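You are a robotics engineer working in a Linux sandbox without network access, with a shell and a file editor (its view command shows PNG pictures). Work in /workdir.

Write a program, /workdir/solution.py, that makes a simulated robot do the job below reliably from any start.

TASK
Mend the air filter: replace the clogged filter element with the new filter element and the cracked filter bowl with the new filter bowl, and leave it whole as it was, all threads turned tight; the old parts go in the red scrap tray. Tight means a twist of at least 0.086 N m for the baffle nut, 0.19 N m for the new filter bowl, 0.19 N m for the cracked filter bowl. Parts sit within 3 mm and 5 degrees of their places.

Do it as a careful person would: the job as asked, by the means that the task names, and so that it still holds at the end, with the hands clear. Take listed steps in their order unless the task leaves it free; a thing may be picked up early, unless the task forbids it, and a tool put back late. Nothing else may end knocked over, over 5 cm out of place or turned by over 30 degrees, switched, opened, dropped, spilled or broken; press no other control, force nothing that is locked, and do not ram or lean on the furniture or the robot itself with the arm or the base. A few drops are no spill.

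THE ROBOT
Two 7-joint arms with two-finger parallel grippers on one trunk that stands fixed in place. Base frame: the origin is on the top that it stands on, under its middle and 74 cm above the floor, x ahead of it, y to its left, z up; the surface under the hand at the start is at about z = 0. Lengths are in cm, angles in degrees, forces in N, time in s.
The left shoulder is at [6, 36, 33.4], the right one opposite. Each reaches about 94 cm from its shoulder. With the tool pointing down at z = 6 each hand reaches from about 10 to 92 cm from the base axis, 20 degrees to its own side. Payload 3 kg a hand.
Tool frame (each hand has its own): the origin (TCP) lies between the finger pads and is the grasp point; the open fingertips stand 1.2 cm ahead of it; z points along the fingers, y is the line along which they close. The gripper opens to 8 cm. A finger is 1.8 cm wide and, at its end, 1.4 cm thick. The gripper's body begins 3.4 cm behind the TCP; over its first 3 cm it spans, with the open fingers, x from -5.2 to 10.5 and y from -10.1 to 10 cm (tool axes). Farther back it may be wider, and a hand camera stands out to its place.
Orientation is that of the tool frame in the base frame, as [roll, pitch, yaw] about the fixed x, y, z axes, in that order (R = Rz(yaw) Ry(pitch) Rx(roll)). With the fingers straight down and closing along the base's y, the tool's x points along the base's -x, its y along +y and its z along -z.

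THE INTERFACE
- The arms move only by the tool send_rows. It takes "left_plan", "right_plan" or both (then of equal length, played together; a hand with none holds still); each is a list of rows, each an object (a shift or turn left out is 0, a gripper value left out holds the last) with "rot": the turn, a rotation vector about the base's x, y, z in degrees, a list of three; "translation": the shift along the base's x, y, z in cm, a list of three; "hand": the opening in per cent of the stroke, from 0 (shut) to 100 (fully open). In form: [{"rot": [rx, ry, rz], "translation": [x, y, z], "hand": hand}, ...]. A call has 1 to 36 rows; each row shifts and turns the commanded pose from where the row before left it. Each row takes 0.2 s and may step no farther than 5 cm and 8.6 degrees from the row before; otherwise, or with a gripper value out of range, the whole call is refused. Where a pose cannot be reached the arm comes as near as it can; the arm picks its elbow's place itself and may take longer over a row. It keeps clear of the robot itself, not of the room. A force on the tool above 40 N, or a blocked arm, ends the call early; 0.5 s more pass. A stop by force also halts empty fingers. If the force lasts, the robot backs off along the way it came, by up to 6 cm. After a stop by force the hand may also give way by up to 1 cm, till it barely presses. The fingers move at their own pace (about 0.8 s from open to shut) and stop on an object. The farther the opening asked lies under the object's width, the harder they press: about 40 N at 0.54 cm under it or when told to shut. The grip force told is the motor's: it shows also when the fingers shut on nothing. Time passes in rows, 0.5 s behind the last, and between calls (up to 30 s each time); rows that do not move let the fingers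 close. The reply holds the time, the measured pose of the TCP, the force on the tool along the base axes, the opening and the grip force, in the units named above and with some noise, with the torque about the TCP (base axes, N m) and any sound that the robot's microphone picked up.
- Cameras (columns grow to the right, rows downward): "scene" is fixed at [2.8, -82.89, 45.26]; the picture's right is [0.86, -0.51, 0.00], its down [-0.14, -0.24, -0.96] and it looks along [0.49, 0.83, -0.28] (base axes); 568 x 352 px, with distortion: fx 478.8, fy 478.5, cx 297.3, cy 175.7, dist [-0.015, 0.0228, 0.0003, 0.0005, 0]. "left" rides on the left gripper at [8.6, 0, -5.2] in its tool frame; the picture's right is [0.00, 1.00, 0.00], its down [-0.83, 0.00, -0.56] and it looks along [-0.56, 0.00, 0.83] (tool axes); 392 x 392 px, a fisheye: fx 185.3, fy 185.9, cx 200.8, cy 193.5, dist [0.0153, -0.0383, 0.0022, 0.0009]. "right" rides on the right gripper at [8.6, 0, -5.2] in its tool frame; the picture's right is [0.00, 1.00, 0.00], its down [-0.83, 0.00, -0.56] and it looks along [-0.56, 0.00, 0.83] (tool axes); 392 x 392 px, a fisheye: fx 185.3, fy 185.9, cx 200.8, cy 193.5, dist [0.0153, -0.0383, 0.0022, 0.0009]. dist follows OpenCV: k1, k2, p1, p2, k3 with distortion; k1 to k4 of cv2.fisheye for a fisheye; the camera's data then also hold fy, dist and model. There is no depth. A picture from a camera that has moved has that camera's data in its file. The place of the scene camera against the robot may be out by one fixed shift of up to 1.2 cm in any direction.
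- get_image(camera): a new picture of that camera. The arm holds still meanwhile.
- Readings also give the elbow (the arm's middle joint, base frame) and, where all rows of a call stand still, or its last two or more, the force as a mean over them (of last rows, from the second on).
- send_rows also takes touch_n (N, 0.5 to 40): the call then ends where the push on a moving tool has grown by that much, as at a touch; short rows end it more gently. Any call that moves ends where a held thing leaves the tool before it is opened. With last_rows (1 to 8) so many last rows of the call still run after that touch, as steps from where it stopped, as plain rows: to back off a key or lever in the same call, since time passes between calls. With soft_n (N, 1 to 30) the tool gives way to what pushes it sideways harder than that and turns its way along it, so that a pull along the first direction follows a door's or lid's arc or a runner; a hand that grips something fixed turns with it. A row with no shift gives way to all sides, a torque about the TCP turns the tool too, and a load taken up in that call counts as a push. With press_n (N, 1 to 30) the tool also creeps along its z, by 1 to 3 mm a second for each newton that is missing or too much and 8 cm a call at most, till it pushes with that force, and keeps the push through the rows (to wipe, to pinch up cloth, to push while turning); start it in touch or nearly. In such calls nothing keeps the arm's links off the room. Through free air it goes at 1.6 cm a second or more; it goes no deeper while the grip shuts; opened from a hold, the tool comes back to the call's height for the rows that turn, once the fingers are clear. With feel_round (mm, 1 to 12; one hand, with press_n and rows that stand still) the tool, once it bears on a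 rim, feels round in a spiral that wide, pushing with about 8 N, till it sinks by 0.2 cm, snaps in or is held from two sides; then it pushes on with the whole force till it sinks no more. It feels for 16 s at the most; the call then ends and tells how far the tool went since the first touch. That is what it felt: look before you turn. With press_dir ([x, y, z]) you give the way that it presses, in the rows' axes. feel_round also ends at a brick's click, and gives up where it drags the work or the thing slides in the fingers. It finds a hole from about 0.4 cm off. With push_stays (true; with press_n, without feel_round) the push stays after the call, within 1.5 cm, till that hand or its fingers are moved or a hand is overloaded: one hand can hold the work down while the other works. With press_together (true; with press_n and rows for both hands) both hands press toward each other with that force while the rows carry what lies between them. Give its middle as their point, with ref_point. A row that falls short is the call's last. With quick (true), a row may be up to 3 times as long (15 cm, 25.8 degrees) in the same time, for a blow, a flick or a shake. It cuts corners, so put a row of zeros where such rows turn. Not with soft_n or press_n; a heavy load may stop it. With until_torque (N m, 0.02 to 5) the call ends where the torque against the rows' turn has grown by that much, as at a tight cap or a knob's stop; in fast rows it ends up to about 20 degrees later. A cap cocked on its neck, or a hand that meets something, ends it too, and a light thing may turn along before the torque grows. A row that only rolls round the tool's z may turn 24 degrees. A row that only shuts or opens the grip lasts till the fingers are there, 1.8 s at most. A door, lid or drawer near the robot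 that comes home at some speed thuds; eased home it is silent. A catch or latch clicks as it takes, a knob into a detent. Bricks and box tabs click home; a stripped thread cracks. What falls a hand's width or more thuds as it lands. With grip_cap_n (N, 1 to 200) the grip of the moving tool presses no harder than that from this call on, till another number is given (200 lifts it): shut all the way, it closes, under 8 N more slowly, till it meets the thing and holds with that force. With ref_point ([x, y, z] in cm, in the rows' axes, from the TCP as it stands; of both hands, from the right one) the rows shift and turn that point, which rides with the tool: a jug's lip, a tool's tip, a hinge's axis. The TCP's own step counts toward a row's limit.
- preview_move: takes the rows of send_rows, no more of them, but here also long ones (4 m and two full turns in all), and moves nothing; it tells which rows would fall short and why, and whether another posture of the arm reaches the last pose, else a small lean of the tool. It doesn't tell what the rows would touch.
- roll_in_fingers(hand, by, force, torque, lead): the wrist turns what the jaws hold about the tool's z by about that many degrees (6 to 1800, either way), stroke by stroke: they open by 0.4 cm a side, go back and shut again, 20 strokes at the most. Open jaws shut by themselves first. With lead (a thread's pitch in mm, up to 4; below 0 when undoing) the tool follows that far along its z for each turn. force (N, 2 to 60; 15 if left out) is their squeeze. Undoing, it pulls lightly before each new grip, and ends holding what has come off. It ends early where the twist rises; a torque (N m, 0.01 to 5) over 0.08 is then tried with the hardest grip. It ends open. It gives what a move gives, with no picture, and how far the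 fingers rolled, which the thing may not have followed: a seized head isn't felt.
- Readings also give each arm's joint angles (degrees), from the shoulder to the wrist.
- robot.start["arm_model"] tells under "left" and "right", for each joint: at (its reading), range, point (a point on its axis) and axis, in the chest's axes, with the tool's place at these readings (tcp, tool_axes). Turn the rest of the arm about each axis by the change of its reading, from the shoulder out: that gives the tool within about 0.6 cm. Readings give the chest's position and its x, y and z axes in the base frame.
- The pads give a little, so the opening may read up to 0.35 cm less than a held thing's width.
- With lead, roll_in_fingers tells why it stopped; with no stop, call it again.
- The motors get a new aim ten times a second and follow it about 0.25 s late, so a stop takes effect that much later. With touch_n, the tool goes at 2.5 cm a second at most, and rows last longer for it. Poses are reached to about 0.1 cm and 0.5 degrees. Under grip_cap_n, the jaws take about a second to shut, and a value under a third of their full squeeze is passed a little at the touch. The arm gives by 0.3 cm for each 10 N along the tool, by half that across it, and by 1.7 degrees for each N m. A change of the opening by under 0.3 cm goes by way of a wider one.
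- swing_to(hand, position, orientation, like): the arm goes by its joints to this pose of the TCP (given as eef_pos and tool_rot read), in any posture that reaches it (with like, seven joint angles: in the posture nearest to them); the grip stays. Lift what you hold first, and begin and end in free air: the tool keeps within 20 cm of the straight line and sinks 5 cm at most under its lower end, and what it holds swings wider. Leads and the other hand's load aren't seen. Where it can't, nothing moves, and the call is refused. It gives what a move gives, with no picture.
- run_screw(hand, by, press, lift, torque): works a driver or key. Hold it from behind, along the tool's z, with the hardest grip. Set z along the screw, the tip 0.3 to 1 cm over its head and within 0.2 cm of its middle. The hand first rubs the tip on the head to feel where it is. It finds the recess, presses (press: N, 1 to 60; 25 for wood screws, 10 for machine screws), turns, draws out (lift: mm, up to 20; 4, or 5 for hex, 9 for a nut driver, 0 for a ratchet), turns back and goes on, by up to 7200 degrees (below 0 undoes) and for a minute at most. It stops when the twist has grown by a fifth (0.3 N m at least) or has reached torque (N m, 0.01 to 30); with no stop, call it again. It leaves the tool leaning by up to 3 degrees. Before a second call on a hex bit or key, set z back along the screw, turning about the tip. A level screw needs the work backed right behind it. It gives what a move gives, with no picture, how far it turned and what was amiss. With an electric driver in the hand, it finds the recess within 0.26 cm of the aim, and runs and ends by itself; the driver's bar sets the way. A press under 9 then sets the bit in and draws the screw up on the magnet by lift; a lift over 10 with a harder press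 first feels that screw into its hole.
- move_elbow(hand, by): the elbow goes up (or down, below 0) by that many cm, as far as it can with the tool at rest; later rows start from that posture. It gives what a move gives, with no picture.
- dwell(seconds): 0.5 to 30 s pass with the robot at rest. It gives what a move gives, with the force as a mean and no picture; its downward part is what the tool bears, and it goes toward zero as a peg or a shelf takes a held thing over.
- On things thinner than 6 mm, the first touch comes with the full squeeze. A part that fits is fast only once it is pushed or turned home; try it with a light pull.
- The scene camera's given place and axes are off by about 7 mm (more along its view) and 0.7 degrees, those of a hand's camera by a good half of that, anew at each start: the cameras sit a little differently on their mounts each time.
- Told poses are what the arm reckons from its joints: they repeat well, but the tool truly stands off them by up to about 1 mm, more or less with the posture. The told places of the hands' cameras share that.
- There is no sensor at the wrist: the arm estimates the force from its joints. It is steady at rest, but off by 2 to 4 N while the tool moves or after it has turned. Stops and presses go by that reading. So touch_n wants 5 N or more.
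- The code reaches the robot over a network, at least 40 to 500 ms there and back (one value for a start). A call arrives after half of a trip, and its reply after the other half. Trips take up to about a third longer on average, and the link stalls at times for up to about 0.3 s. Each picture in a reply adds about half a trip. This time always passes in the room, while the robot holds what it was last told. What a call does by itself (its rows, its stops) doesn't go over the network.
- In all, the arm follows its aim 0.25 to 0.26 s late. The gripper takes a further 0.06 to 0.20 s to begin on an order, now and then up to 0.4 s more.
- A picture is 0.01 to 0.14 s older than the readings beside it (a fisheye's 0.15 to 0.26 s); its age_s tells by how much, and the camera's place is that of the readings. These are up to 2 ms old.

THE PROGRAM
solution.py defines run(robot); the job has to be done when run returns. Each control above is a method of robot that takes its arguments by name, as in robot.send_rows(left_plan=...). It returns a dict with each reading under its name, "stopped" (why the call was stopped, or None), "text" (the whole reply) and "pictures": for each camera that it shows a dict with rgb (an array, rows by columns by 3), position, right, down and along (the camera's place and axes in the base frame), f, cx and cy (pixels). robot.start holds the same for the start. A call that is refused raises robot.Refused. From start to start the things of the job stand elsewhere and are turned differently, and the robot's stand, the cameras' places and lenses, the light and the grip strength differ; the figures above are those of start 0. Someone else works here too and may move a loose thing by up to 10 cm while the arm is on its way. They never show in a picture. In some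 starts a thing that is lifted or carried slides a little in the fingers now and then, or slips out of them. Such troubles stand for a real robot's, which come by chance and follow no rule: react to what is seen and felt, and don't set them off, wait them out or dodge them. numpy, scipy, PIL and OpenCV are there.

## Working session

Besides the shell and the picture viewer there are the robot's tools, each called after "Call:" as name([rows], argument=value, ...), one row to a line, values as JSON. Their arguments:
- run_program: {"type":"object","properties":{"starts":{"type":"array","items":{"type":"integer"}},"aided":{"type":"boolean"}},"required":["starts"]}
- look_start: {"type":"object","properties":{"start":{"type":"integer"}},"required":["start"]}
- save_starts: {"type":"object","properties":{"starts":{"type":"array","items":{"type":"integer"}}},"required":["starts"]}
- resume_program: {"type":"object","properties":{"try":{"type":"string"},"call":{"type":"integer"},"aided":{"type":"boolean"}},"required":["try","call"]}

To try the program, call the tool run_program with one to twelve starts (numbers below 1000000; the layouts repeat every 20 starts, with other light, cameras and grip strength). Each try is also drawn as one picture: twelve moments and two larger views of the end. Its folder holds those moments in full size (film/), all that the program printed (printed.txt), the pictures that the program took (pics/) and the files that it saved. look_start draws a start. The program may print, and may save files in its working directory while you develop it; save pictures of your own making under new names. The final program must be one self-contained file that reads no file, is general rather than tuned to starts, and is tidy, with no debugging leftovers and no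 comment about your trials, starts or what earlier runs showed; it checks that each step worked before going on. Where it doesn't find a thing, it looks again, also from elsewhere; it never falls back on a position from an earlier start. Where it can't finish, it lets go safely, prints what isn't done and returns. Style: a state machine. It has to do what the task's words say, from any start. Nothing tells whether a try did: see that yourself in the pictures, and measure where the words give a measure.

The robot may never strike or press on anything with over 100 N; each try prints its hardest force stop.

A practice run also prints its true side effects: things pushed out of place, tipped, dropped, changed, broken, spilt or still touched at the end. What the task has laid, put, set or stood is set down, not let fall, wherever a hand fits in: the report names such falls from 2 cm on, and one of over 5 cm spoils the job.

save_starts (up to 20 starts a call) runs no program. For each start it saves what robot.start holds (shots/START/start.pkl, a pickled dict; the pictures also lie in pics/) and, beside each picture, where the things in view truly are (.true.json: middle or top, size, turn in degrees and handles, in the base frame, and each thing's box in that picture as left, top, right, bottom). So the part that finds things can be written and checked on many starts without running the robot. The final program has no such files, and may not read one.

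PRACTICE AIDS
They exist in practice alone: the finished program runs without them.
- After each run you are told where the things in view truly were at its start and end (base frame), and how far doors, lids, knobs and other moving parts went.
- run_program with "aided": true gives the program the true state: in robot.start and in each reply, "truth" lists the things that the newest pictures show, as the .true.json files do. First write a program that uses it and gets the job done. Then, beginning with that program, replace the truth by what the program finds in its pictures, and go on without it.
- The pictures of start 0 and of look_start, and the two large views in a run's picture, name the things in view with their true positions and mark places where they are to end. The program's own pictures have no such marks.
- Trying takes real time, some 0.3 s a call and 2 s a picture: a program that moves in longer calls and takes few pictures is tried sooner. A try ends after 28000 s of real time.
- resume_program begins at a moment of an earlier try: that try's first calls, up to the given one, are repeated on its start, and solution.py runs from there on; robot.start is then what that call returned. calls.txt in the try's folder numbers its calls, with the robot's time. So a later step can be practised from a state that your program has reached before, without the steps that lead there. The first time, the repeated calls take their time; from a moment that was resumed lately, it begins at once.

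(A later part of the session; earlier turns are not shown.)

```bash
cd /workdir && cat src/c_room.py src/d2_see.py
```

```text
# ---------------------------------------------------------------------------- keeping clear

def grid(xs, ys, zs, radius=0.0):
    return np.array([[x, y, z, radius] for x, y, z in product(xs, ys, zs)])


ACROSS_HAND = np.linspace(-10.1, 10.1, 14)
HAND_BODY = np.vstack([
    grid([-2.4, 0.0, 2.4], ACROSS_HAND, [-3.4]),
    grid([-2.6, 2.6], ACROSS_HAND, [-6.5]),
    grid([-3.1, 3.1], ACROSS_HAND[[0, 3, 10, 13]], [-10.0, -14.0]),
    grid([-5.2, -3.8], [-1.7, 0.0, 1.7], [-4.5, -8.3]),                 # the box behind
    grid([4.5, 6.2, 7.8, 9.3, 10.8], [-1.5, 1.5], [-4.6, -8.3]),        # the camera
    grid([0.0], [0.0], [-13.0, -17.0, -21.0], radius=5.0)])
FINGER_BALLS = slice(len(HAND_BODY), -1)
CAMERA = np.array([8.6, 0.0, -5.2])
WRIST_BEHIND, WRIST_OFFSET, WRIST_RADIUS = 20.7, 8.8, 6.5


def hand_balls(poses, opening, shoulder):
    """Balls that cover the hand and the wrist at each pose: their middles and their radii."""
    inner = opening / 2
    balls = np.vstack([HAND_BODY] + [
        grid([-0.9, 0.9], [side * inner, side * (inner + thick)], [z])
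        for side in (-1, 1) for z, thick in ((1.2, 1.4), (-0.8, 1.9), (-2.4, 2.8))])
    frames = tool_frame(poses).as_matrix()
    middles = poses[:, None, :3] + balls[:, :3] @ frames.transpose(0, 2, 1)
    along = frames[:, :, 2]
    wrist = poses[:, :3] - WRIST_BEHIND * along
    inward = np.cross(along, np.cross((shoulder - wrist) * [1, 1, 0], along))
    wrist = wrist + WRIST_OFFSET * inward / np.linalg.norm(inward, axis=1, keepdims=True)
    return np.concatenate([middles, wrist[:, None]], 1), np.append(balls[:, 3], WRIST_RADIUS)


def prism_gap(side, above):
    return np.hypot(np.maximum(side, 0), np.maximum(above, 0)) + np.minimum(np.maximum(side, above), 0)


def post_gap(points, middle, radius, top):
    side = np.hypot(points[..., 0] - middle[0], points[..., 1] - middle[1]) - radius
    return prism_gap(side, points[..., 2] - top)


def robot_gap(points):
    """The distance from each point to the robot's mast, its foot and bracket, and the arms' bases."""
    bracket = prism_gap((np.abs(points[..., :2]) - [8.0, 2.2]).max(-1), np.abs(points[..., 2] - 9.0) - 1.5)
    return np.min([bracket, post_gap(points, (0, 0), 4.4, 10.0), post_gap(points, (0, 0), 1.7, 200.0),
                   post_gap(points, (6, 36), 7.0, 40.0), post_gap(points, (6, -36), 7.0, 40.0)], 0)


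class Room:
    """What stands on the table, as far as it is known."""

    def __init__(self):
        self.old_bowl = Part('cracked filter bowl', BOWL, (AMBER_WALL,), Place.FILTER)
        self.nut = Part('baffle nut', NUT, (YELLOW_NUT,), Place.FILTER)
        self.old_element = Part('clogged filter element', ELEMENT, (BROWN_TUBE,), Place.FILTER)
        self.new_element = Part('new filter element', ELEMENT, (PALE_TUBE,), Place.UNKNOWN)
        self.new_bowl = Part('new filter bowl', BOWL, (BRASS_DRAIN, CLEAR_WALL), Place.UNKNOWN)
        self.parts = [self.old_bowl, self.nut, self.old_element, self.new_element, self.new_bowl]
        self.filter = None   # [x, y] of its axis
        self.tray = None     # [x, y, yaw] of its middle and long side
        self.leaflet = None  # [x, y, yaw] of the middle of its front edge, facing inward
        self.far_edge = 99.0  # x at which the mat ends, before the wall

    def set_filter(self, axis):
        self.filter = np.array(axis)
        for part in self.parts:
            if part.place == Place.FILTER:
                part.foot = self.on_axis(part.shape.seat)

    def on_axis(self, z):
        return np.array([*self.filter, z])

    def outside_tray(self, points):
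        return (np.abs(to_local(points, self.tray)[..., :2]) - TRAY_INSIDE).max(-1)

    def resting(self, spot):
        """Where something comes to stand at this spot: on the table, or on the tray's floor."""
        in_tray = self.tray is not None and self.outside_tray(spot) < 0
        return np.array([*spot[:2], TRAY_FLOOR if in_tray else 0.0])

    def put_down(self, part, foot, axis=UP):
        """Notes that the part rests loose with its foot here, or with None that it is lost."""
        part.place = Place.UNKNOWN
        if foot is not None:
            spot = self.resting(foot + axis * part.shape.height / 2)
            part.foot, part.axis = part.shape.posed(spot, axis), axis
            part.place = Place.TRAY if spot[2] else Place.TABLE

    def hides(self, cameras, part, middle):
        """For each place of a camera: whether something stands between it and the part's middle."""
        sight = middle + np.linspace(0, 1, 25)[:, None, None] * (cameras - middle)
        return np.minimum(self.gaps(sight, part), robot_gap(sight)).min(0) < 0.4 * part.shape.radius

    def gaps(self, points, but=None):
        """The distance from each point to the nearest thing other than the given part."""
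        gaps = [self.far_edge + 1.0 - points[..., 0]]
        if self.filter is not None:
            gaps += [post_gap(points, self.filter, HOUSING_RADIUS, HOUSING_TOP),
                     post_gap(points, self.filter, 6.5, 0.6)]
            if but is None or but.place != Place.FILTER:
                top = max([NUT.seat + NUT.height] + [part.shape.seat + part.shape.height for part in self.parts
                                                     if part.place in (Place.FILTER, Place.UNKNOWN)])
                gaps.append(post_gap(points, self.filter, BOWL.radius, top))
        for part in self.parts:
            if part is not but and part.place in (Place.TABLE, Place.TRAY):
                edge = rims(part.shape, part.foot, part.axis)
                radius = np.linalg.norm((edge - part.middle)[:, :2], axis=1).max()
                gaps.append(post_gap(points, part.middle, radius, edge[:, 2].max()))
        if self.tray is not None:
            wall = np.abs(self.outside_tray(points) - TRAY_WALL / 2) - TRAY_WALL / 2
            gaps.append(prism_gap(wall, points[..., 2] - TRAY_RIM))
        if self.leaflet is not None:
            depth, across, z = np.moveaxis(to_local(points, self.leaflet), -1, 0)
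            face = (z * LEAFLET_LEAN - depth * LEAFLET_HEIGHT) / np.hypot(LEAFLET_LEAN, LEAFLET_HEIGHT)
            profile = np.max([face, z - LEAFLET_HEIGHT, depth - LEAFLET_DEPTH], 0)
            gaps.append(prism_gap(np.abs(across) - LEAFLET_HALF_WIDTH, profile))
        return np.min(gaps, 0)

    def clearance(self, arm, poses, opening, but=None, load=None):
        """At each pose: how far the hand and its load stay from the things, and the hand from the robot."""
        poses = np.atleast_2d(poses)
        middles, radii = hand_balls(poses, opening, arm.shoulder)
        gaps = (self.gaps(middles, but) - radii).min(1)
        gaps = np.minimum(gaps, 3 * np.delete(middles[..., 2] - radii, FINGER_BALLS, 1).min(1))
        if load is not None:
            edge = np.vstack([rims(load.part.shape, load.foot, load.axis), load.foot])
            edge = poses[:, None, :3] + edge @ tool_frame(poses).as_matrix().transpose(0, 2, 1)
            gaps = np.minimum(gaps, np.minimum(self.gaps(edge, load.part), robot_gap(edge)).min(1))
        return gaps, (robot_gap(middles) - radii).min(1)


# ---------------------------------------------------------------------------- seeing

CELL = 0.3
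TABLE = np.stack(np.meshgrid(np.arange(-12, 78, CELL), np.arange(-54, 66, CELL), [0.0], indexing='ij'), -1)[:, :, 0]
GRIPPER_TINT = np.array([0.25, 0.0])
COARSE_TO_FINE = ((12.0, 0.4), (3.0, 0.1))   # reach of an edge in pixels, first step of the search
CONFIRMED, CONVINCING = 0.5, 0.72            # the match of a part where it is expected, and anywhere else
LEVEL, PLUMB = np.eye(3)[:2], np.eye(3)[2:]


def blurred(image, sigma):
    return cv2.GaussianBlur(image.astype(np.float32), (0, 0), sigma)


class Picture:
    """A picture of a hand's camera: the ray and the tint of each pixel."""

    def __init__(self, shot, arm, mount_error):
        self.axes = np.array([shot['right'], shot['down'], shot['along']], float)
        self.told, self.mount_error = np.array(shot['position'], float), mount_error
        self.focal, self.centre = np.array([shot['f'], shot['fy']]), np.array([shot['cx'], shot['cy']])
        self.distortion = np.array(shot['dist'], float)
        size = np.array(shot['rgb'].shape[1::-1])
        pixels = np.stack(np.meshgrid(*map(np.arange, size)), -1)
        flat = cv2.fisheye.undistortPoints((pixels - self.centre) / self.focal, np.eye(3), self.distortion)
        rays = np.dstack([flat, np.ones(flat.shape[:2])]) @ self.axes
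        self.rays = rays / np.linalg.norm(rays, axis=2, keepdims=True)
        lit = np.linalg.norm(pixels - size / 2, axis=2) < size[0] / 2 - 6
        free, on_body = self.past_gripper(arm)
        self.valid = lit & free
        tint = np.log(blurred(shot['rgb'], 0.6) + 6) @ np.array([[1, -0.5], [0, 1], [-1, -0.5]])
        mat = np.median(tint[lit & on_body], 0) - GRIPPER_TINT
        alike = self.valid & (np.abs(tint - mat).max(2) < 0.1)
        self.tint = tint - (np.median(tint[alike], 0) if alike.sum() > 2000 else mat)
        self.known_layers = {}

    @property
    def place(self):
        return self.told + self.mount_error @ self.axes

    def past_gripper(self, arm):
        """The pixels that see past the gripper, and those that lie well on its grey body."""
        frame = arm.orientation.as_matrix()
        start, rays = (self.place - arm.position) @ frame, self.rays @ frame
        free, gap = True, arm.read('width') / 2 - 0.25
        for x in (0.9, -0.9, 2.4):
            hit = start + rays * ((start[0] - x) / np.maximum(-rays[..., :1], 1e-3))
            free = free & ((hit[..., 2] > 1.9) | (np.abs(hit[..., 1]) < gap) | (x > 1))
        return free & (hit[..., 2] > -3.6), hit[..., 2] < -4.5

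    def share(self, tint):
        """How surely each pixel shows the tint, from 0 to 1."""
        (cool, warm), (purple, green) = tint.warmth, tint.greenness
        warmth, greenness = self.tint[..., 0], self.tint[..., 1]
        inside = np.min([warmth - cool, warm - warmth, 2 * (greenness - purple), 2 * (green - greenness)], 0)
        return (np.clip(0.5 + inside / tint.softness, 0, 1) * self.valid).astype(np.float32)

    def layers(self, tint):
        """The share of the tint, and by how much it exceeds that round each pixel, from coarse to fine."""
        if tint not in self.known_layers:
            share = self.share(tint)
            self.known_layers[tint] = np.array([share] + [
                share - blurred(share, sigma) / (blurred(self.valid, sigma) + 1e-6) for sigma, _ in COARSE_TO_FINE])
        return self.known_layers[tint]

    def read_at(self, image, points):
        """What an image of the picture's size holds where these points are seen."""
        local = (points - self.place) @ self.axes.T
        off_axis = np.hypot(local[..., :1], local[..., 1:2]) + 1e-9
        angle = np.minimum(np.arctan2(off_axis, local[..., 2:]), 1.3)
        bent = angle * np.polyval([*self.distortion[::-1], 1.0], angle ** 2)
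        pixels = self.centre + self.focal * local[..., :2] * bent / off_axis
        return cv2.remap(image.astype(np.float32), pixels.astype(np.float32), None, cv2.INTER_LINEAR)

    def plan_view(self, image, *heights):
        """The image as a map of the table: the least that it holds over each cell at these heights."""
        return np.min([self.read_at(image, TABLE + UP * z) for z in heights], 0)

    def blobs(self, skin, *heights):
        """The places on the table over which a spot of the skin's size and tint shows, the plainest first."""
        plan, size = self.plan_view(self.share(skin.tint), *heights), skin.sections[0][0] / CELL
        blobs = blurred(plan, 0.5 * size) - blurred(plan, 1.5 * size)
        peaks = (blobs > 0.2) & (blobs == cv2.dilate(blobs, np.ones((9, 9))))
        return TABLE[peaks][np.argsort(-blobs[peaks])]

    def takes_in(self, shape, foot, axis):
        """Whether nearly all of a part lies in the free part of the picture."""
        return self.read_at(self.valid, rims(shape, foot, axis)[None]).mean() > 0.9


class Patch:
    """The pixels round the place where a skin is expected, to compare its outline with."""

    def __init__(self, picture, skin, foot, axis):
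        self.picture, self.sections = picture, skin.sections
        radius, low, high = skin.sections[0][0], skin.sections[0][1], skin.sections[-1][2]
        toward = foot + axis * (low + high) / 2 - picture.place
        distance = np.linalg.norm(toward)
        reach = (np.hypot(radius, (high - low) / 2) + 1.2) / distance + 0.03
        near = picture.valid & (picture.rays @ toward > distance * np.cos(reach))
        self.rays, (self.share, *self.edges) = picture.rays[near], picture.layers(skin.tint)[:, near]

    def outside(self, foot, axis):
        """By about how many pixels each ray misses the skin; below 0 where it hits."""
        start = self.picture.place - foot
        level = start - axis * (start @ axis)
        climb, along = self.rays @ axis + 1e-9, self.rays @ level
        run = np.maximum(1 - climb ** 2, 1e-9)
        misses = []
        for radius, *heights in self.sections:
            ends = (np.array(heights)[:, None] - start @ axis) / climb
            way = np.clip(-along / run, ends.min(0), ends.max(0))
            off_axis = np.sqrt(np.maximum(level @ level + 2 * way * along + way ** 2 * run, 0))
            misses.append((off_axis - radius) / (np.abs(way) + 1e-9))
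        return np.min(misses, 0) * self.picture.focal[0]

    def score(self, foot, axis, level):
        return -np.tanh(self.outside(foot, axis)) @ self.edges[level]

    def match(self, foot, axis):
        """How much more of the tint there is inside the outline than just round it: 1 at best."""
        outside = self.outside(foot, axis)
        inner, ring = self.share[outside < -0.5], self.share[(outside > 1.5) & (outside < 5)]
        return inner.mean() - ring.mean() if len(inner) > 2 and len(ring) > 2 else 0.0


def fit(patches, stance, start):
    """The numbers for which stance(numbers, patch), a foot and an axis, suits the patches best, and the match."""
    numbers = np.array(start, float)
    for level, (_, step) in enumerate(COARSE_TO_FINE):
        simplex = numbers + np.vstack([0 * numbers, step * np.eye(len(numbers))])
        numbers = minimize(lambda trial: -sum(patch.score(*stance(trial, patch), level) for patch in patches),
                           numbers, method='Nelder-Mead',
                           options={'initial_simplex': simplex, 'xatol': step / 10, 'fatol': np.inf}).x
    return numbers, np.mean([patch.match(*stance(numbers, patch)) for patch in patches])


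def patches_of(pictures, part, foot, axis):
    """A patch for each skin in each picture in which the part itself does not hide it."""
    def angle(picture):
        toward = picture.place - foot - axis * part.shape.height
        return np.degrees(np.arccos(toward @ axis / np.linalg.norm(toward)))

    return [Patch(picture, skin, foot, axis) for picture in pictures for skin in part.skins
            if angle(picture) <= skin.hidden_from]


def fit_part(picture, part, foot, axis, ways):
    """Shifts a part along these directions until it suits the picture. Gives its foot and the match."""
    patches = patches_of([picture], part, foot, axis)
    shift, match = fit(patches, lambda shift, _: (foot + shift @ ways, axis), np.zeros(len(ways)))
    return foot + shift @ ways, match


def evidence(pictures, part, foot, axis):
    """What each skin in each picture says for (above 0) or against the part being there."""
    return np.array([patch.match(foot, axis) - CONFIRMED for patch in patches_of(pictures, part, foot, axis)])


def fit_resting(pictures, part, point, anchor, lean):
    """Slides and turns a leaning part, from where its axis has the point at the height anchor.

    Gives the weight of the evidence, the foot and the axis for each fit that convinces.
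    """
    def stance(numbers, _=None):
        axis = leaning(lean, 15 * sum(numbers[2:]))
        return point + numbers[:2] @ LEVEL - axis * anchor, axis

    starts = [np.array([0, 0, turn]) for turn in range(0, 24, 2)] if lean % 180 else [np.zeros(2)]
    for start in sorted(starts, key=lambda start: -evidence(pictures, part, *stance(start)).sum())[:2]:
        foot, axis = stance(fit(patches_of(pictures, part, *stance(start)), stance, start)[0])
        says = evidence(pictures, part, foot, axis)
        if says.mean() > CONVINCING - CONFIRMED:
            yield says.sum(), foot, axis


def match_outline(plan, template, yaws):
    """Slides and turns a template over a map of the table. Gives the best [x, y, yaw] and its score."""
    steps = np.arange(-90, 91) * CELL
    around = np.stack(np.meshgrid(steps, steps, [0.0], indexing='ij'), -1)[:, :, 0]
    scores = []
    for yaw in yaws:
        weights = template(*np.moveaxis(to_local(around, [0, 0, yaw])[..., :2], -1, 0)).astype(np.float32)
        scores.append(cv2.filter2D(plan, -1, weights / np.abs(weights).sum(), borderType=cv2.BORDER_CONSTANT))
    turn, *cell = np.unravel_index(np.argmax(scores), np.shape(scores))
    return np.array([*TABLE[tuple(cell)][:2], yaws[turn]]), np.max(scores)


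def tray_template(x, y):
    outside = np.maximum(np.abs(x) - TRAY_INSIDE[0], np.abs(y) - TRAY_INSIDE[1]) - TRAY_WALL
    return -np.sign(outside) * (np.abs(outside) < 1.5)


def leaflet_template(depth, across):
    """Paper behind the front edge; mat before it and, with more weight, beside its ends."""
    beyond = np.abs(across) - LEAFLET_HALF_WIDTH
    return np.where(depth > 0, -np.sign(beyond) * (1 + 4 * (beyond > -3)), -1) * (np.abs(depth) < 2.5) * (beyond < 3)


class Eyes:
    """Finds things in the pictures of the hands' cameras and enters them in the room."""

    def __init__(self, robot, room):
        self.robot, self.room = robot, room
        self.mount_errors = {'left': np.zeros(3), 'right': np.zeros(3)}
        self.overviews = []

    def take(self, arm):
        shot = self.robot.get_image(camera=arm.side)['pictures'][arm.side]
        return Picture(shot, arm, self.mount_errors[arm.side])

    def shows(self, picture, part, foot, axis):
        return (picture.takes_in(part.shape, foot, axis)
                and not self.room.hides(picture.place[None], part, foot + axis * part.shape.height / 2)[0])

    def find(self, pictures, part, z=0.0):
        """The foot of the part wherever it stands at that height, or None."""
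        skin, found = part.skins[0], [(CONVINCING, None)]
        _, low, high = skin.sections[0]
        for picture in pictures:
            spots = picture.blobs(skin, z + low + 0.1, z + high - 0.1) + UP * z
            for spot in islice((spot for spot in spots if self.shows(picture, part, spot, UP)), 4):
                rest = spot if z else self.room.resting(spot)
                foot, match = fit_part(picture, part, rest, UP, LEVEL)
                if self.shows(picture, part, foot, UP):
                    found.append((match, foot))
        return max(found, key=lambda entry: entry[0])[1]

    def find_lost(self, pictures, part):
        """Enters the part in that way of resting which suits all of the pictures best. Tells whether one does."""
        room, found = self.room, [(0.0, None, UP)]
        for picture, skin, lean in product(pictures, part.skins, part.shape.leans):
            anchor, axis = np.mean(skin.sections[0][1:]), leaning(lean, 0)
            height = part.shape.posed(np.zeros(3), axis)[2] + axis[2] * anchor
            points = (room.resting(spot) + UP * height for spot in picture.blobs(skin, height))
            for point in islice((point for point in points if not room.hides(picture.place[None], part, point)[0]), 3):
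                found += [(weight, *stance) for weight, *stance in fit_resting(pictures, part, point, anchor, lean)
                          if all(self.shows(view, part, *stance) for view in pictures)]
        room.put_down(part, *max(found, key=lambda entry: entry[0])[1:])
        return part.place != Place.UNKNOWN

    def find_tray(self, picture):
        """Tells whether the tray stands somewhere else than was known."""
        room = self.room
        plan = picture.plan_view(picture.share(RED) - picture.share(MAT), 0.0, TRAY_RIM)
        tray, score = match_outline(plan, tray_template, np.arange(0.0, 180.0, 3.0))
        if score < 0.62:
            return False
        moved = room.tray is not None and np.linalg.norm((tray - room.tray)[:2]) > 2.0
        if moved:
            tray[2] = room.tray[2] + (tray[2] - room.tray[2] + 90) % 180 - 90
            for part in room.parts:
                if part.place == Place.TRAY:
                    part.foot = from_local(to_local(part.foot, room.tray), tray)
        if moved or room.tray is None or score > 0.8:
            room.tray = tray
        return moved

    def survey(self, arm):
        """Adds a picture from above to those of the whole table. Tells whether everything has been found."""
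        room, pictures = self.room, self.overviews
        pictures.append(self.take(arm))
        mat = np.max([picture.plan_view(picture.share(MAT), 0.0) for picture in pictures], 0)
        seen = np.max([picture.plan_view(picture.valid, 0.0) for picture in pictures], 0)
        room.far_edge = TABLE[(mat > 0.5).sum(1) * CELL > 12, 0, 0].max(initial=0.0)
        leaflet, score = match_outline(seen - 2 * mat, leaflet_template, np.arange(-60.0, 61.0, 2.0))
        room.leaflet = leaflet if score > 0.6 else None
        self.find_tray(pictures[-1])
        if room.filter is None:
            foot = self.find(pictures[-1:], room.old_bowl, BOWL.seat)
            if foot is None:
                return False
            room.set_filter(foot[:2])
        for part in room.parts:
            if part.place == Place.UNKNOWN:
                room.put_down(part, self.find(pictures, part))
        return (len(pictures) > 1 and room.tray is not None and room.leaflet is not None
                and all(part.place != Place.UNKNOWN for part in room.parts))

    def look(self, arm, wanted=None):
        """Checks the loose things that are in view, and measures the wanted part anew. Tells whether any has moved."""
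        room, picture = self.room, self.take(arm)
        moved = self.find_tray(picture)
        for part in room.parts:
            if part.place == Place.TABLE or (part is wanted and part.place == Place.TRAY):
                before = part.foot
                foot, match = fit_part(picture, part, before, part.axis, LEVEL)
                if match < CONFIRMED:
                    if not (part.upright and self.shows(picture, part, before, UP)):
                        continue
                    foot = self.find([picture], part)
                elif part is not wanted:
                    continue
                if part is wanted or foot is not None:
                    room.put_down(part, foot, part.axis)
                    moved = moved or foot is None or np.linalg.norm(foot - before) > 1.2
        return moved

    def is_between_fingers(self, arm, part):
        picture = self.take(arm)
        foot, match = fit_part(picture, part, part.foot, UP, LEVEL)
        if match > CONFIRMED:
            return np.linalg.norm(foot - part.foot) < 1.0
        return self.room.hides(picture.place[None], part, part.middle)[0]

    def height_above(self, arm, part, spot):
        """How far the foot of the part is above the spot, or None if it is not there."""
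        foot, match = fit_part(self.take(arm), part, spot + 0.2 * UP, UP, PLUMB)
        return foot[2] - spot[2] if match > 0.25 and -0.8 < foot[2] - spot[2] < 2.0 else None

    def height_on_filter(self, arm, part):
        return self.height_above(arm, part, self.room.on_axis(part.shape.seat))

    def find_filter(self, pictures):
        """Measures the filter's axis in close pictures from opposite sides, whose errors cancel."""
        bowl = self.room.old_bowl
        feet, matches = zip(*(fit_part(picture, bowl, bowl.foot, UP, LEVEL) for picture in pictures))
        if min(matches) < CONFIRMED:
            raise Trouble('the old bowl is not where it was seen')
        self.room.set_filter(np.mean(feet, 0)[:2])

    def calibrate(self, arm, pictures):
        """Finds how the camera sits on its mount, from pictures of the old bowl on the felt axis."""
        foot = self.room.old_bowl.foot
        patches = [Patch(picture, AMBER_WALL, foot, UP) for picture in pictures]
        error, match = fit(patches, lambda error, patch: (foot - error @ patch.picture.axes, UP), np.zeros(3))
        if match > CONFIRMED:
            self.mount_errors[arm.side] += error
```

```bash
cd /workdir && cat src/e_plan.py src/z_dev.py; ls runs/031_start234 | head -30; cat runs/031_start234/printed.txt | head -60
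```

```text
# ---------------------------------------------------------------------------- planning

HUBS = ((30.0, 0.0), (36.0, -14.0), (28.0, 14.0))
TILTS = (0, -15, 15, 25, -30, -45, -55)
LOWEST_GRASP = 1.7   # at which the fingertips stay off the surface
NEAREST_WRIST, EASY_WRIST, FARTHEST_WRIST = 30.5, 66.0, 77.0   # level distance from the shoulder
ABOVE_LOOSE_PARTS = 11.5   # height of the tool at which the fingers pass over them


@dataclass
class Target:
    """Spots at which a part may be set down."""
    spots: np.ndarray
    costs: np.ndarray
    opening: float   # to which the fingers open there
    to_stand: bool   # whether a fallen part is to be turned up


def hover_over(pose, part):
    """The pose from which the hand comes down on the part, and to which it lifts it."""
    if part.place == Place.FILTER:
        return at_height(pose, part.shape.clear + part.shape.grip)
    return at_height(pose, max(pose[2] + 7.0, ABOVE_LOOSE_PARTS))


def wrists_at(poses):
    return poses[..., :3] - WRIST_BEHIND * tool_frame(poses).apply([0, 0, 1])


def unlike(ranked):
    """Leaves out the poses that are close to a better one."""
    kept = []
    for cost, pose in ranked:
        if all(np.abs((pose - other) / [2.5, 2.5, 2.5, 20, 10]).max() > 1 for other in kept):
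            kept.append(pose)
            yield cost, pose


class Planner:
    """Finds the poses at which a hand fits in, and the ways between them."""

    def __init__(self, room, worker):
        self.room, self.worker = room, worker

    def leg(self, arm, start, goal, opening, load, level):
        """The lowest way across that keeps clear of things, from the level of the higher or of the lower end on."""
        for z in np.arange(level(start[2], goal[2]), 60.0, 2.0):
            ends = at_height(start, z), at_height(goal, z)
            poses = between(*ends, int(np.abs((ends[1] - ends[0]) / [2, 2, 2, 10, 10]).max()) + 1)
            gaps, _ = self.room.clearance(arm, np.vstack([ends[0], poses, goal]), opening, load=load)
            if gaps[:-1].min() > np.clip(min(gaps[0], gaps[-1]) - 0.1, 1.0, 2.0):
                return [pose for pose, last in zip((*ends, goal), (start, *ends)) if np.abs(pose - last).max() > 0.01]
        return None

    def ways(self, arm, start, goal, opening, load):
        """The straight way, then ways by a point between the arms at which the hand turns."""
        for level, hub in product((max, min), (None, *HUBS)):
            stations = [start, goal]
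            if hub is not None:
                turn = between(make_pose([*hub, 0], *start[3:]), make_pose([*hub, 0], *goal[3:]), 12)
                z = next(z for z in np.arange(max(min(start[2], goal[2]), 14.0), 200.0, 2.0) if z > 50 or
                         self.room.clearance(arm, raised(turn, z), opening, load=load)[0].min() > 2.0)
                stations[1:1] = [make_pose([*hub, z], *pose[3:]) for pose in (start, goal)]
            legs = [self.leg(arm, *ends, opening, load, level) for ends in zip(stations, stations[1:])]
            if None not in legs:
                yield sum(legs, [])

    def way_to(self, arm, goal, onward=(), opening=None):
        """A way to the goal that the arm can go, and go on from through the onward poses."""
        for way in self.ways(arm, arm.aim, goal, opening or arm.opening, arm.load):
            if not way + list(onward) or arm.reaches(way + list(onward)):
                return way
        return None

    def ranked(self, arm, poses, opening, but=None, load=None, extra=0.0):
        """Those of the poses at which the hand fits in, with their costs, the most comfortable first."""
        poses = np.array(poses)
        gaps, off_robot = self.room.clearance(arm, poses, opening, but, load)
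        wrists = wrists_at(poses)
        reach = arm.distance(wrists)
        setbacks = sum(np.linalg.norm((wrists - wrists_at(other))[:, :2], axis=1) < 2.5 for other in arm.setbacks)
        cost = (np.abs(poses[:, 4]) / 8 + np.abs(poses[:, 3] - arm.easy_yaw) / 90 + extra + 5 * setbacks
                + 2 * np.maximum(2.5 - gaps, 0) + np.maximum(4 - off_robot, 0)
                + np.maximum(NEAREST_WRIST + 2.5 - reach, 0) + np.maximum(reach - EASY_WRIST, 0) / 3)
        fits = ((gaps > (0.3 if arm.load else 0.6)) & (off_robot > -1.5) & (setbacks < 2)
                & (reach > NEAREST_WRIST) & (reach < FARTHEST_WRIST))
        return [(cost[k], poses[k]) for k in np.argsort(cost) if fits[k]]

    def grasps(self, arm, part, tilt):
        """Ranked poses that grip the part; better those from which the camera sees it."""
        poses = np.array([make_pose(part.grasp_point(yaw, tilt), yaw, tilt) for yaw in arm.yaws])
        poses[:, 2] = np.maximum(poses[:, 2], self.room.resting(part.middle)[2] + LOWEST_GRASP)
        askew = np.abs(tool_frame(poses).apply([0, 1, 0]) @ part.axis)
        usable = askew * part.shape.height < 4.5
        poses, askew = poses[usable], askew[usable]
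        cameras = poses[:, :3] + tool_frame(poses).apply(CAMERA)
        rise = (hover_over(poses[0], part) - poses[0])[:3]
        blind = 4.0 * self.room.hides(cameras + rise, part, part.middle) + self.room.hides(cameras, part, part.middle)
        return self.ranked(arm, poses, part.opening, but=part, extra=blind + 10 * askew)

    def in_the_way(self, arms, part, suspects):
        """That loose part near this one without which the hands would have the most grasps of it, or None."""
        def grasps_without(other):
            place, other.place = other.place, Place.HAND
            count = sum(len(self.grasps(arm, part, tilt)) for arm, tilt in product(arms, TILTS))
            other.place = place
            return count

        near = [other for other in suspects if other is not part and other.place in (Place.TABLE, Place.TRAY)
                and np.linalg.norm((other.middle - part.middle)[:2]) < 16]
        return max(near, key=grasps_without, default=None)

    def viewpoints(self, arm, part):
        """Ranked poses from which the camera has a free view of the part; better those near its top end."""
        top = part.middle + part.axis * [1, 1, 0] * part.shape.height / 2
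        poses = np.array([make_pose(top - heading(yaw) * back + UP * up, yaw)
                          for yaw, back, up in product(arm.yaws, (-6, 0, 9, 18), (11, 18, 26))])
        cameras = poses[:, :3] + tool_frame(poses).apply(CAMERA)
        costs = np.linalg.norm(cameras - top, axis=1) / 5 + 20 * self.room.hides(cameras, part, part.middle)
        return self.ranked(arm, poses, FULL_OPENING, extra=costs)

    def in_tray(self, _, part):
        shares = np.array(list(product(np.linspace(-1, 1, 5), repeat=2)))
        spots = np.column_stack([shares * (TRAY_INSIDE - part.shape.radius - 1.3), np.full(len(shares), TRAY_FLOOR)])
        return Target(from_local(spots, self.room.tray), 0.3 * (2 - np.abs(shares).sum(1)), part.width + 1.2, False)

    def on_table(self, arm, part):
        """Spots on open table, best well away from other things, where the worker can turn about the part."""
        room, worker = self.room, self.worker
        spots = np.array(list(product(np.arange(18.0, 55, 2), np.arange(-32.0, 33, 2), [0.0])))
        free = np.minimum(room.gaps(spots, part), room.outside_tray(spots))
        usable = (free > 4.5) & (worker.distance(spots) > 33)
        spots, free = spots[usable], free[usable]
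        turns = worker.easy_yaw + np.arange(-90, 91, 30)
        poses = np.array([make_pose(spot + UP * part.shape.grip, yaw) for spot in spots for yaw in turns])
        gaps = np.minimum(room.clearance(worker, poses, part.opening, but=part)[0], 3).reshape(len(spots), -1)
        quarter = np.max([gaps[:, k:k + 4].min(1) for k in range(4)], 0)
        costs = (2 * (3 - quarter) + 0.3 * (3 - np.maximum(gaps.min(1), 0))
                 + 0.3 * np.maximum(8 + part.shape.height / 2 - free, 0) + 0.3 * np.maximum(24 - robot_gap(spots), 0)
                 + np.linalg.norm(spots[:, :2] - room.filter, axis=1) / 30
                 + np.maximum(arm.distance(spots) - EASY_WRIST + 10, 0) / 5)
        best = np.argsort(costs)[:20]
        return Target(spots[best], costs[best], part.opening, True)

    def set_downs(self, arm, load, target):
        """Ranked poses that set the load down on the target; one that stays lying, best with its top to the worker."""
        tilts = {load.tilt: 0.0}
        if target.to_stand and not load.part.upright:
            tilts = {load.tilt: 30.0, **dict.fromkeys(load.righting_tilts(), 0.0)}
        found = []
        for tilt, extra in tilts.items():
            offsets = np.array([load.pose_over(np.zeros(3), yaw, tilt) for yaw in arm.yaws])
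            offsets[:, 2] = np.maximum(offsets[:, 2], LOWEST_GRASP)
            poses = (np.pad(target.spots, ((0, 0), (0, 2)))[:, None] + offsets).reshape(-1, 5)
            top_away = tool_frame(offsets).apply(load.axis) @ heading(self.worker.easy_yaw)
            costs = (target.costs[:, None] + extra + 3 * target.to_stand * top_away).ravel()
            found += islice(unlike(self.ranked(arm, poses, target.opening, load.part, load, costs)), 12)
        return sorted(found, key=lambda end: end[0])

    def carries(self, arm, part, target):
        """Grasps of the part, each with the poses to set it down at; the best first."""
        found = []
        for tilt in TILTS:
            ends = None
            for cost, grasp in islice(self.grasps(arm, part, tilt), None if part.upright else 5):
                if ends is None or not part.upright:
                    ends = self.set_downs(arm, Load.gripped(part, grasp), target)
                if ends:
                    found.append((cost + ends[0][0], grasp, [end for _, end in ends]))
        return sorted(found, key=lambda carry: carry[0])

    def first_carry(self, arm, part, carries):
        """The first grasp that the arm reaches and can go on from to one of its ends, and the way there."""
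        hopeless = set()
        for _, grasp, ends in carries[:60]:
            hover = hover_over(grasp, part)
            way = grasp[4] not in hopeless and self.way_to(arm, hover, [grasp, hover], part.opening)
            if way or way == []:
                load = Load.gripped(part, grasp)
                if not ends or any(arm.reaches(way + [grasp, hover] + rest + [end]) for end in ends
                                   for rest in islice(self.ways(arm, hover, raised(end, 4.0), part.width, load), 2)):
                    return grasp, way
                hopeless.add(grasp[4])
        return None


# ---- development wrapper
import pickle as _pickle, time as _time, builtins as _b, sys as _sys
_DROPS = []
_LOG = open('log.txt', 'w')
def log(*a):
    _b.print(*a, file=_LOG, flush=True)
def print(*a):
    _b.print(*a); log(*a)
    if a[0] == 'Trouble:' and _R.prev: log(f'      previews {_R.prev} failed {_R.fail}: {_R.why}')
class _Log:
    def __init__(s, robot):
        s.r = robot; s.start = robot.start; s.Refused = robot.Refused; s.n = 0; s.k = 0; s.last = robot.start; s.prev = 0; s.fail = 0; s.side = 'right'; s.job = None; s.why = ''; s.T = {}
    def __getattr__(s, name):
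        def f(**k):
            if name == 'send_rows' and s.armed: s.drop(k)
            r = getattr(s.r, name)(**k); s.n += 1
            if name == 'preview_move':
                s.prev += 1
                if 'every row is in reach' not in r:
                    s.fail += 1; s.why = r['text'][-170:].replace('\n', ' ')
                return r
            if s.prev:
                if s.fail: log(f'      previews {s.prev} failed {s.fail}: {s.why}')
                s.prev = s.fail = 0
            if name == 'get_image':
                s.k += 1
                room = s.job.room; ld = s.job.arm.load; part = s.job.part
                tag = _sys._getframe(3).f_code.co_name.replace('_g', '') if _sys._getframe(2).f_code.co_name == '_g' else _sys._getframe(2).f_code.co_name
                state = dict(filter=room.filter, tray=room.tray, leaflet=room.leaflet, parts={p.name: (p.place.name, p.foot, p.axis) for p in room.parts}, load=ld and (ld.part.name, ld.foot, ld.axis), side=s.job.arm.side, opening=s.job.arm.opening, mount=getattr(s.job.eyes, 'mount_errors', None))
                _pickle.dump(dict(pictures=r['pictures'], truth=r.get('truth'), tag=tag + ' ' + part.name, state=state, reading={a: b for a, b in s.last.items() if a not in ('pictures', 'text', 'arm_model')}), open(f'p{s.k:03d}.pkl', 'wb'))
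                s.T = {t['name']: t for t in r.get('truth') or []}
                log(f'{s.n:4d} PIC p{s.k:03d} {tag}', s.truth(part, ld))
                return r
            s.last = r
            h = k.get('hand') or ('left' if 'left_plan' in k else 'right' if 'right_plan' in k else s.side); s.side = h
            plan = k.get(h + '_plan', [])
            opts = {a: b for a, b in k.items() if 'plan' not in a and name != 'swing_to'}
            extra = {a: b for a, b in r.items() if not a.startswith(('left_', 'right_', 'chest', 'pic', 'text', 'truth', 'time', 'stopped', 'left j', 'right j', 'stops so', 'head'))}
            e = r[h + '_tool_rot']
            line = [f"{s.n:4d} {r['time']:6.1f} {h[0]} n{len(plan)}", r[h + '_eef_pos'], 'yaw %.0f tilt %.0f' % ((e[2] % 360) - 180, e[1]), 'F', r[h + '_force'], 'Tz', r[h + '_wrist_torque'][2], 'w', r[h + '_width'], r[h + '_finger_force'], opts or '', ('STOP ' + r['stopped']) if r['stopped'] else '', extra or '']
            odd = (r['stopped'] and 'changed by' not in r['stopped'] and 'twist' not in r['stopped']) or any(a not in ('fingers rolled', 'strokes') for a in extra)
            log(*line)
            if odd and 'left the tool' not in str(r['stopped']) and list(extra) != ['heard']: _b.print(*line)
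            return r
        return f
    armed = False; lifts = None; rng = None
    def lifted(s, part):
        if not _DROPS: return
        if s.rng is None:
            s.rng = np.random.default_rng(int(s.start['pictures']['scene']['rgb'].sum())); s.lifts = {}
            s.todo = [_DROPS[s.rng.integers(len(_DROPS))]]
        s.lifts[part.name] = s.lifts.get(part.name, 0) + 1
        s.armed = (part.name, s.lifts[part.name]) in s.todo
    def drop(s, k):
        plan = k[s.job.arm.side + '_plan']
        if len(plan) > 5 and s.job.arm.load and 'touch_n' not in k:
            s.armed = False; j = int(s.rng.integers(0, max(len(plan) - 6, 1))); w = s.job.arm.load.part.width
            plan[j] = dict(plan[j], hand=(w + 0.6) / .08); plan[j + 4] = dict(plan[j + 4], hand=0)
            print('#DROP', s.job.part.name, j, len(plan))
    def foot(s, part):
        t = s.T.get(part.name)
        return t and np.array([*t['centre'][:2], t['foot_top_z'][0]])
    def truth(s, part, ld):
        t = s.T.get(part.name); out = ''
        if t:
            out = f" {t['centre']} tilt {t['tilt']} z {t['foot_top_z']}"
            if ld:
                arm = s.job.arm
                off = arm.orientation.inv().apply(np.array(t['centre']) - arm.position) - (ld.foot + ld.axis * ld.part.shape.height / 2)
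                out += ' INHAND %s' % np.round(off, 2)
                if np.abs(off).max() > 0.25 or t['tilt'] > 1: print(f'#SLID p{s.k:03d}', part.name, np.round(off, 2), t['tilt'])
        return out
def _trace(name):
    f = getattr(Job, name)
    def g(self, *a, **k):
        log('==', name, self.part.name if self.agenda else '', 'cpu %.0f' % _time.process_time())
        if name in ('search', 'give_up', 'make_way'): _b.print(name, end=' ')
        return f(self, *a, **k)
    setattr(Job, name, g)
for _s in State:
    if _s not in (State.DONE, State.NEXT_STEP): _trace(_s.name.lower())
def _watch(name):
    f = getattr(Eyes, name)
    def _g(self, arm, *a):
        out = f(self, arm, *a); part = _R.job.part
        errs = {p.name: np.round(p.foot - _R.foot(p), 2) for p in self.room.parts if p.place in (Place.TABLE, Place.TRAY) and p.name in _R.T}
        log('      ->', name, out if not isinstance(out, float) else round(out, 2), errs.get(part.name, ''), self.mount_errors[arm.side] if name == 'calibrate' else '')
        if name == 'look' and out: _b.print('moved', end=' ')
        if name == 'height_above': _b.print('h' + ('%.2f' % out if out is not None else '?'), end=' ')
        if name == 'look':
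            for n, e in errs.items():
                if _R.T[n]['tilt'] < 10 and np.abs(e).max() > (0.7 if a and a[0].name == n else 1.5): print(f'#OFF p{_R.k:03d}', n, e)
        return out
    setattr(Eyes, name, _g)
for _n in ('look', 'height_above', 'is_between_fingers', 'calibrate', 'survey'): _watch(_n)
_fl = Eyes.find_lost
def _find_lost(self, pictures, part):
    out = _fl(self, pictures, part); t = _R.T.get(part.name)
    txt = 'none' if not out else 'lean%.0f' % np.degrees(np.arccos(part.axis[2])) + ' %s' % np.round(part.middle[:2], 1)
    log('      -> find_lost', len(pictures), txt, np.round(part.axis, 2))
    if len(pictures) > 1: _b.print('found', txt, '(true %s %s)' % (t['tilt'], t['centre']) if t else '', end=' ')
    return out
Eyes.find_lost = _find_lost
_l = Job.lift
def _lift(self, part):
    _b.print('^%s' % (part.name[:1] + part.name.split()[-1][:1]) + ('L' if self.arm.side == 'left' else '') + ('(%.0f)' % self.arm.aim[4] if abs(self.arm.aim[4]) > 2 else ''), end=' '); _l(self, part); _R.lifted(part)
Job.lift = _lift
def run(robot):
    np.set_printoptions(precision=2, suppress=True)
    global _R
    _R = r = _Log(robot); r.job = Job(r); r.job.run()
calls.txt
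film
film.png
log.txt
p001.pkl
p002.pkl
p003.pkl
p004.pkl
p005.pkl
p006.pkl
p007.pkl
p008.pkl
p009.pkl
p010.pkl
p011.pkl
p012.pkl
p013.pkl
p014.pkl
p015.pkl
p016.pkl
p017.pkl
p018.pkl
p019.pkl
p020.pkl
p021.pkl
p022.pkl
p023.pkl
p024.pkl
p025.pkl
p026.pkl
^cb   39   80.4 r n2 [16.92, 11.0, 16.9] yaw 180 tilt -0 F [0.7, -1.3, 0.8] Tz -0.08 w 4.36 25.2  STOP stopped in row 2 (right hand): the force on the tool passed its limit at 40 N (the readings are from after the stop); the commanded pose is now the measured one 
Trouble: the arm did not get there (stopped in row 2 (right hand): the force on the tool passed its limit at 40 N (the readings are from after the stop); the commanded pose is now the measured one)
  40   81.3 r n4 [16.91, 11.0, 16.94] yaw 180 tilt -0 F [1.3, 0.7, -1.3] Tz -0.09 w 4.35 24.4  STOP stopped in row 2 (right hand): the force on the tool passed its limit at 40 N (the readings are from after the stop); the commanded pose is now the measured one 
#SLID p007 cracked filter bowl [ 0.07 -0.    1.69] 0
  43   83.0 r n18 [16.92, 11.0, 16.94] yaw 180 tilt -0 F [1.5, 0.4, -0.7] Tz -0.06 w 4.35 24.2  STOP stopped in row 2 (right hand): the force on the tool passed its limit at 40 N (the readings are from after the stop); the commanded pose is now the measured one 
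Trouble: the arm did not get there (stopped in row 2 (right hand): the force on the tool passed its limit at 40 N (the readings are from after the stop); the commanded pose is now the measured one)
  44   83.9 r n4 [16.92, 11.0, 16.95] yaw 180 tilt -0 F [2.1, -2.6, 0.4] Tz -0.02 w 4.33 24.0  STOP stopped in row 2 (right hand): the force on the tool passed its limit at 40 N (the readings are from after the stop); the commanded pose is now the measured one 
#SLID p008 cracked filter bowl [ 0.07 -0.    1.7 ] 0
  47   85.6 r n18 [16.92, 11.01, 16.94] yaw 180 tilt -0 F [2.2, -2.4, 0.9] Tz 0.01 w 4.33 24.4  STOP stopped in row 2 (right hand): the force on the tool passed its limit at 40 N (the readings are from after the stop); the commanded pose is now the measured one 
Trouble: the arm did not get there (stopped in row 2 (right hand): the force on the tool passed its limit at 40 N (the readings are from after the stop); the commanded pose is now the measured one)
  48   86.5 r n4 [16.92, 11.0, 16.95] yaw 180 tilt -0 F [1.6, -1.5, 0.8] Tz 0.04 w 4.33 24.3  STOP stopped in row 2 (right hand): the force on the tool passed its limit at 40 N (the readings are from after the stop); the commanded pose is now the measured one 
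#SLID p009 cracked filter bowl [ 0.06 -0.    1.7 ] 0
  51   88.4 r n18 [16.92, 11.01, 16.95] yaw 180 tilt -0 F [1.5, -1.7, 1.7] Tz 0.08 w 4.33 24.1  STOP stopped in row 2 (right hand): the force on the tool passed its limit at 40 N (the readings are from after the stop); the commanded pose is now the measured one 
Trouble: the arm did not get there (stopped in row 2 (right hand): the force on the tool passed its limit at 40 N (the readings are from after the stop); the commanded pose is now the measured one)
  52   89.4 r n4 [16.92, 11.01, 16.95] yaw 180 tilt -0 F [0.5, -2.9, 0.3] Tz 0.0 w 4.33 23.7  STOP stopped in row 2 (right hand): the force on the tool passed its limit at 44 N (the readings are from after the stop); the commanded pose is now the measured one 
#SLID p010 cracked filter bowl [0.07 0.01 1.7 ] 0
  55   91.2 r n18 [16.92, 11.0, 16.95] yaw 180 tilt -0 F [0.9, -3.5, 1.2] Tz -0.01 w 4.33 24.2  STOP stopped in row 2 (right hand): the force on the tool passed its limit at 40 N (the readings are from after the stop); the commanded pose is now the measured one 
Trouble: the arm did not get there (stopped in row 2 (right hand): the force on the tool passed its limit at 40 N (the readings are from after the stop); the commanded pose is now the measured one)
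  56   92.1 r n4 [16.94, 10.97, 16.97] yaw 180 tilt -0 F [1.7, -2.4, -1.1] Tz 0.02 w 4.35 24.8  STOP stopped in row 2 (right hand): the force on the tool passed its limit at 51 N (the readings are from after the stop); the commanded pose is now the measured one 
#SLID p011 cracked filter bowl [ 0.04 -0.02  1.72] 0
  59   94.0 r n18 [16.94, 10.98, 16.96] yaw 180 tilt -0 F [2.0, -0.4, -0.3] Tz 0.06 w 4.33 24.0  STOP stopped in row 2 (right hand): the force on the tool passed its limit at 40 N (the readings are from after the stop); the commanded pose is now the measured one 
Trouble: the arm did not get there (stopped in row 2 (right hand): the force on the tool passed its limit at 40 N (the readings are from after the stop); the commanded pose is now the measured one)
  60   94.9 r n4 [16.94, 10.98, 16.96] yaw 180 tilt -0 F [1.9, 0.0, 1.0] Tz 0.02 w 4.33 24.2  STOP stopped in row 2 (right hand): the force on the tool passed its limit at 40 N (the readings are from after the stop); the commanded pose is now the measured one 
#SLID p012 cracked filter bowl [ 0.04 -0.02  1.71] 0
  63   96.7 r n18 [16.94, 10.98, 16.96] yaw 180 tilt -0 F [1.1, -1.5, 0.8] Tz 0.0 w 4.33 24.2  STOP stopped in row 2 (right hand): the force on the tool passed its limit at 40 N (the readings are from after the stop); the commanded pose is now the measured one 
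Trouble: the arm did not get there (stopped in row 2 (right hand): the force on the tool passed its limit at 40 N (the readings are from after the stop); the commanded pose is now the measured one)
  64   97.6 r n4 [16.94, 10.98, 16.96] yaw 180 tilt -0 F [0.5, -2.0, 1.2] Tz 0.01 w 4.33 23.9  STOP stopped in row 2 (right hand): the force on the tool passed its limit at 40 N (the readings are from after the stop); the commanded pose is now the measured one 
#SLID p013 cracked filter bowl [ 0.04 -0.02  1.71] 0
  67   99.4 r n18 [16.94, 10.98, 16.96] yaw 180 tilt -0 F [0.6, -1.0, 0.3] Tz 0.02 w 4.33 24.2  STOP stopped in row 2 (right hand): the force on the tool passed its limit at 40 N (the readings are from after the stop); the commanded pose is now the measured one 
Trouble: the arm did not get there (stopped in row 2 (right hand): the force on the tool passed its limit at 40 N (the readings are from after the stop); the commanded pose is now the measured one)
  68  100.3 r n4 [16.94, 10.98, 16.96] yaw 180 tilt -0 F [0.4, -0.1, 0.7] Tz -0.06 w 4.33 23.9  STOP stopped in row 2 (right hand): the force on the tool passed its limit at 40 N (the readings are from after the stop); the commanded pose is now the measured one 
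#SLID p014 cracked filter bowl [ 0.04 -0.02  1.71] 0
  71  102.1 r n18 [16.94, 10.98, 16.96] yaw 180 tilt -0 F [1.7, -0.6, 1.3] Tz -0.03 w 4.33 23.8  STOP stopped in row 2 (right hand): the force on the tool passed its limit at 40 N (the readings are from after the stop); the commanded pose is now the measured one 
Trouble: the arm did not get there (stopped in row 2 (right hand): the force on the tool passed its limit at 40 N (the readings are from after the stop); the commanded pose is now the measured one)
  72  103.0 r n4 [16.94, 10.98, 16.96] yaw 180 tilt -0 F [1.3, 0.1, -0.3] Tz -0.07 w 4.33 24.3  STOP stopped in row 2 (right hand): the force on the tool passed its limit at 40 N (the readings are from after the stop); the commanded pose is now the measured one 
#SLID p015 cracked filter bowl [ 0.04 -0.02  1.71] 0
  75  104.8 r n18 [16.94, 10.97, 17.0] yaw 180 tilt -0 F [1.7, -0.9, -0.3] Tz -0.06 w 4.33 24.4  STOP stopped in row 2 (right hand): the force on the tool passed its limit at 48 N (the readings are from after the stop); the commanded pose is now the measured one 
Trouble: the arm did not get there (stopped in row 2 (right hand): the force on the tool passed its limit at 48 N (the readings are from after the stop); the commanded pose is now the measured one)
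#SLID p016 cracked filter bowl [ 0.01 -0.03  1.67] 0
#SLID p017 cracked filter bowl [-0.03  0.04  1.67] 0
  81  113.5 r n6 [36.04, -19.88, 7.44] yaw 90 tilt -0 F [0.2, 0.4, 5.9] Tz -0.05 w 4.35 24.7 {'touch_n': 8.0} STOP stopped in row 6 (right hand): the force on the tool passed its limit at 40 N (the readings are from after the stop); the commanded pose is now the measured one 
#SLID p018 cracked filter bowl [0.1  0.02 1.69] 0
h-0.03 ^bn ^ce(-30) #DROP clogged filter element 3 12
Trouble: the clogged filter element has left the fingers
search found lean0 [16.9  2.4] (true 0 [16.7, 2.3, 1.6]) Trouble: the clogged filter element is out of reach
make_way ^nb ^ce(25) moved Trouble: the clogged filter element is not where it was
search found none (true 0 [20.7, -17.5, 2.0]) found none (true 0 [20.7, -17.5, 2.0]) h? The clogged filter element is not to be seen.
give_up Not done: scrap (clogged filter element)
Not done: scrap (cracked filter bowl)
Not done: seat (new filter element)
Not done: start thread (baffle nut)
Not done: tighten (baffle nut)
Not done: start thread (new filter bowl)
Not done: tighten (new filter bowl)
Not done: inspect (new filter bowl)
```

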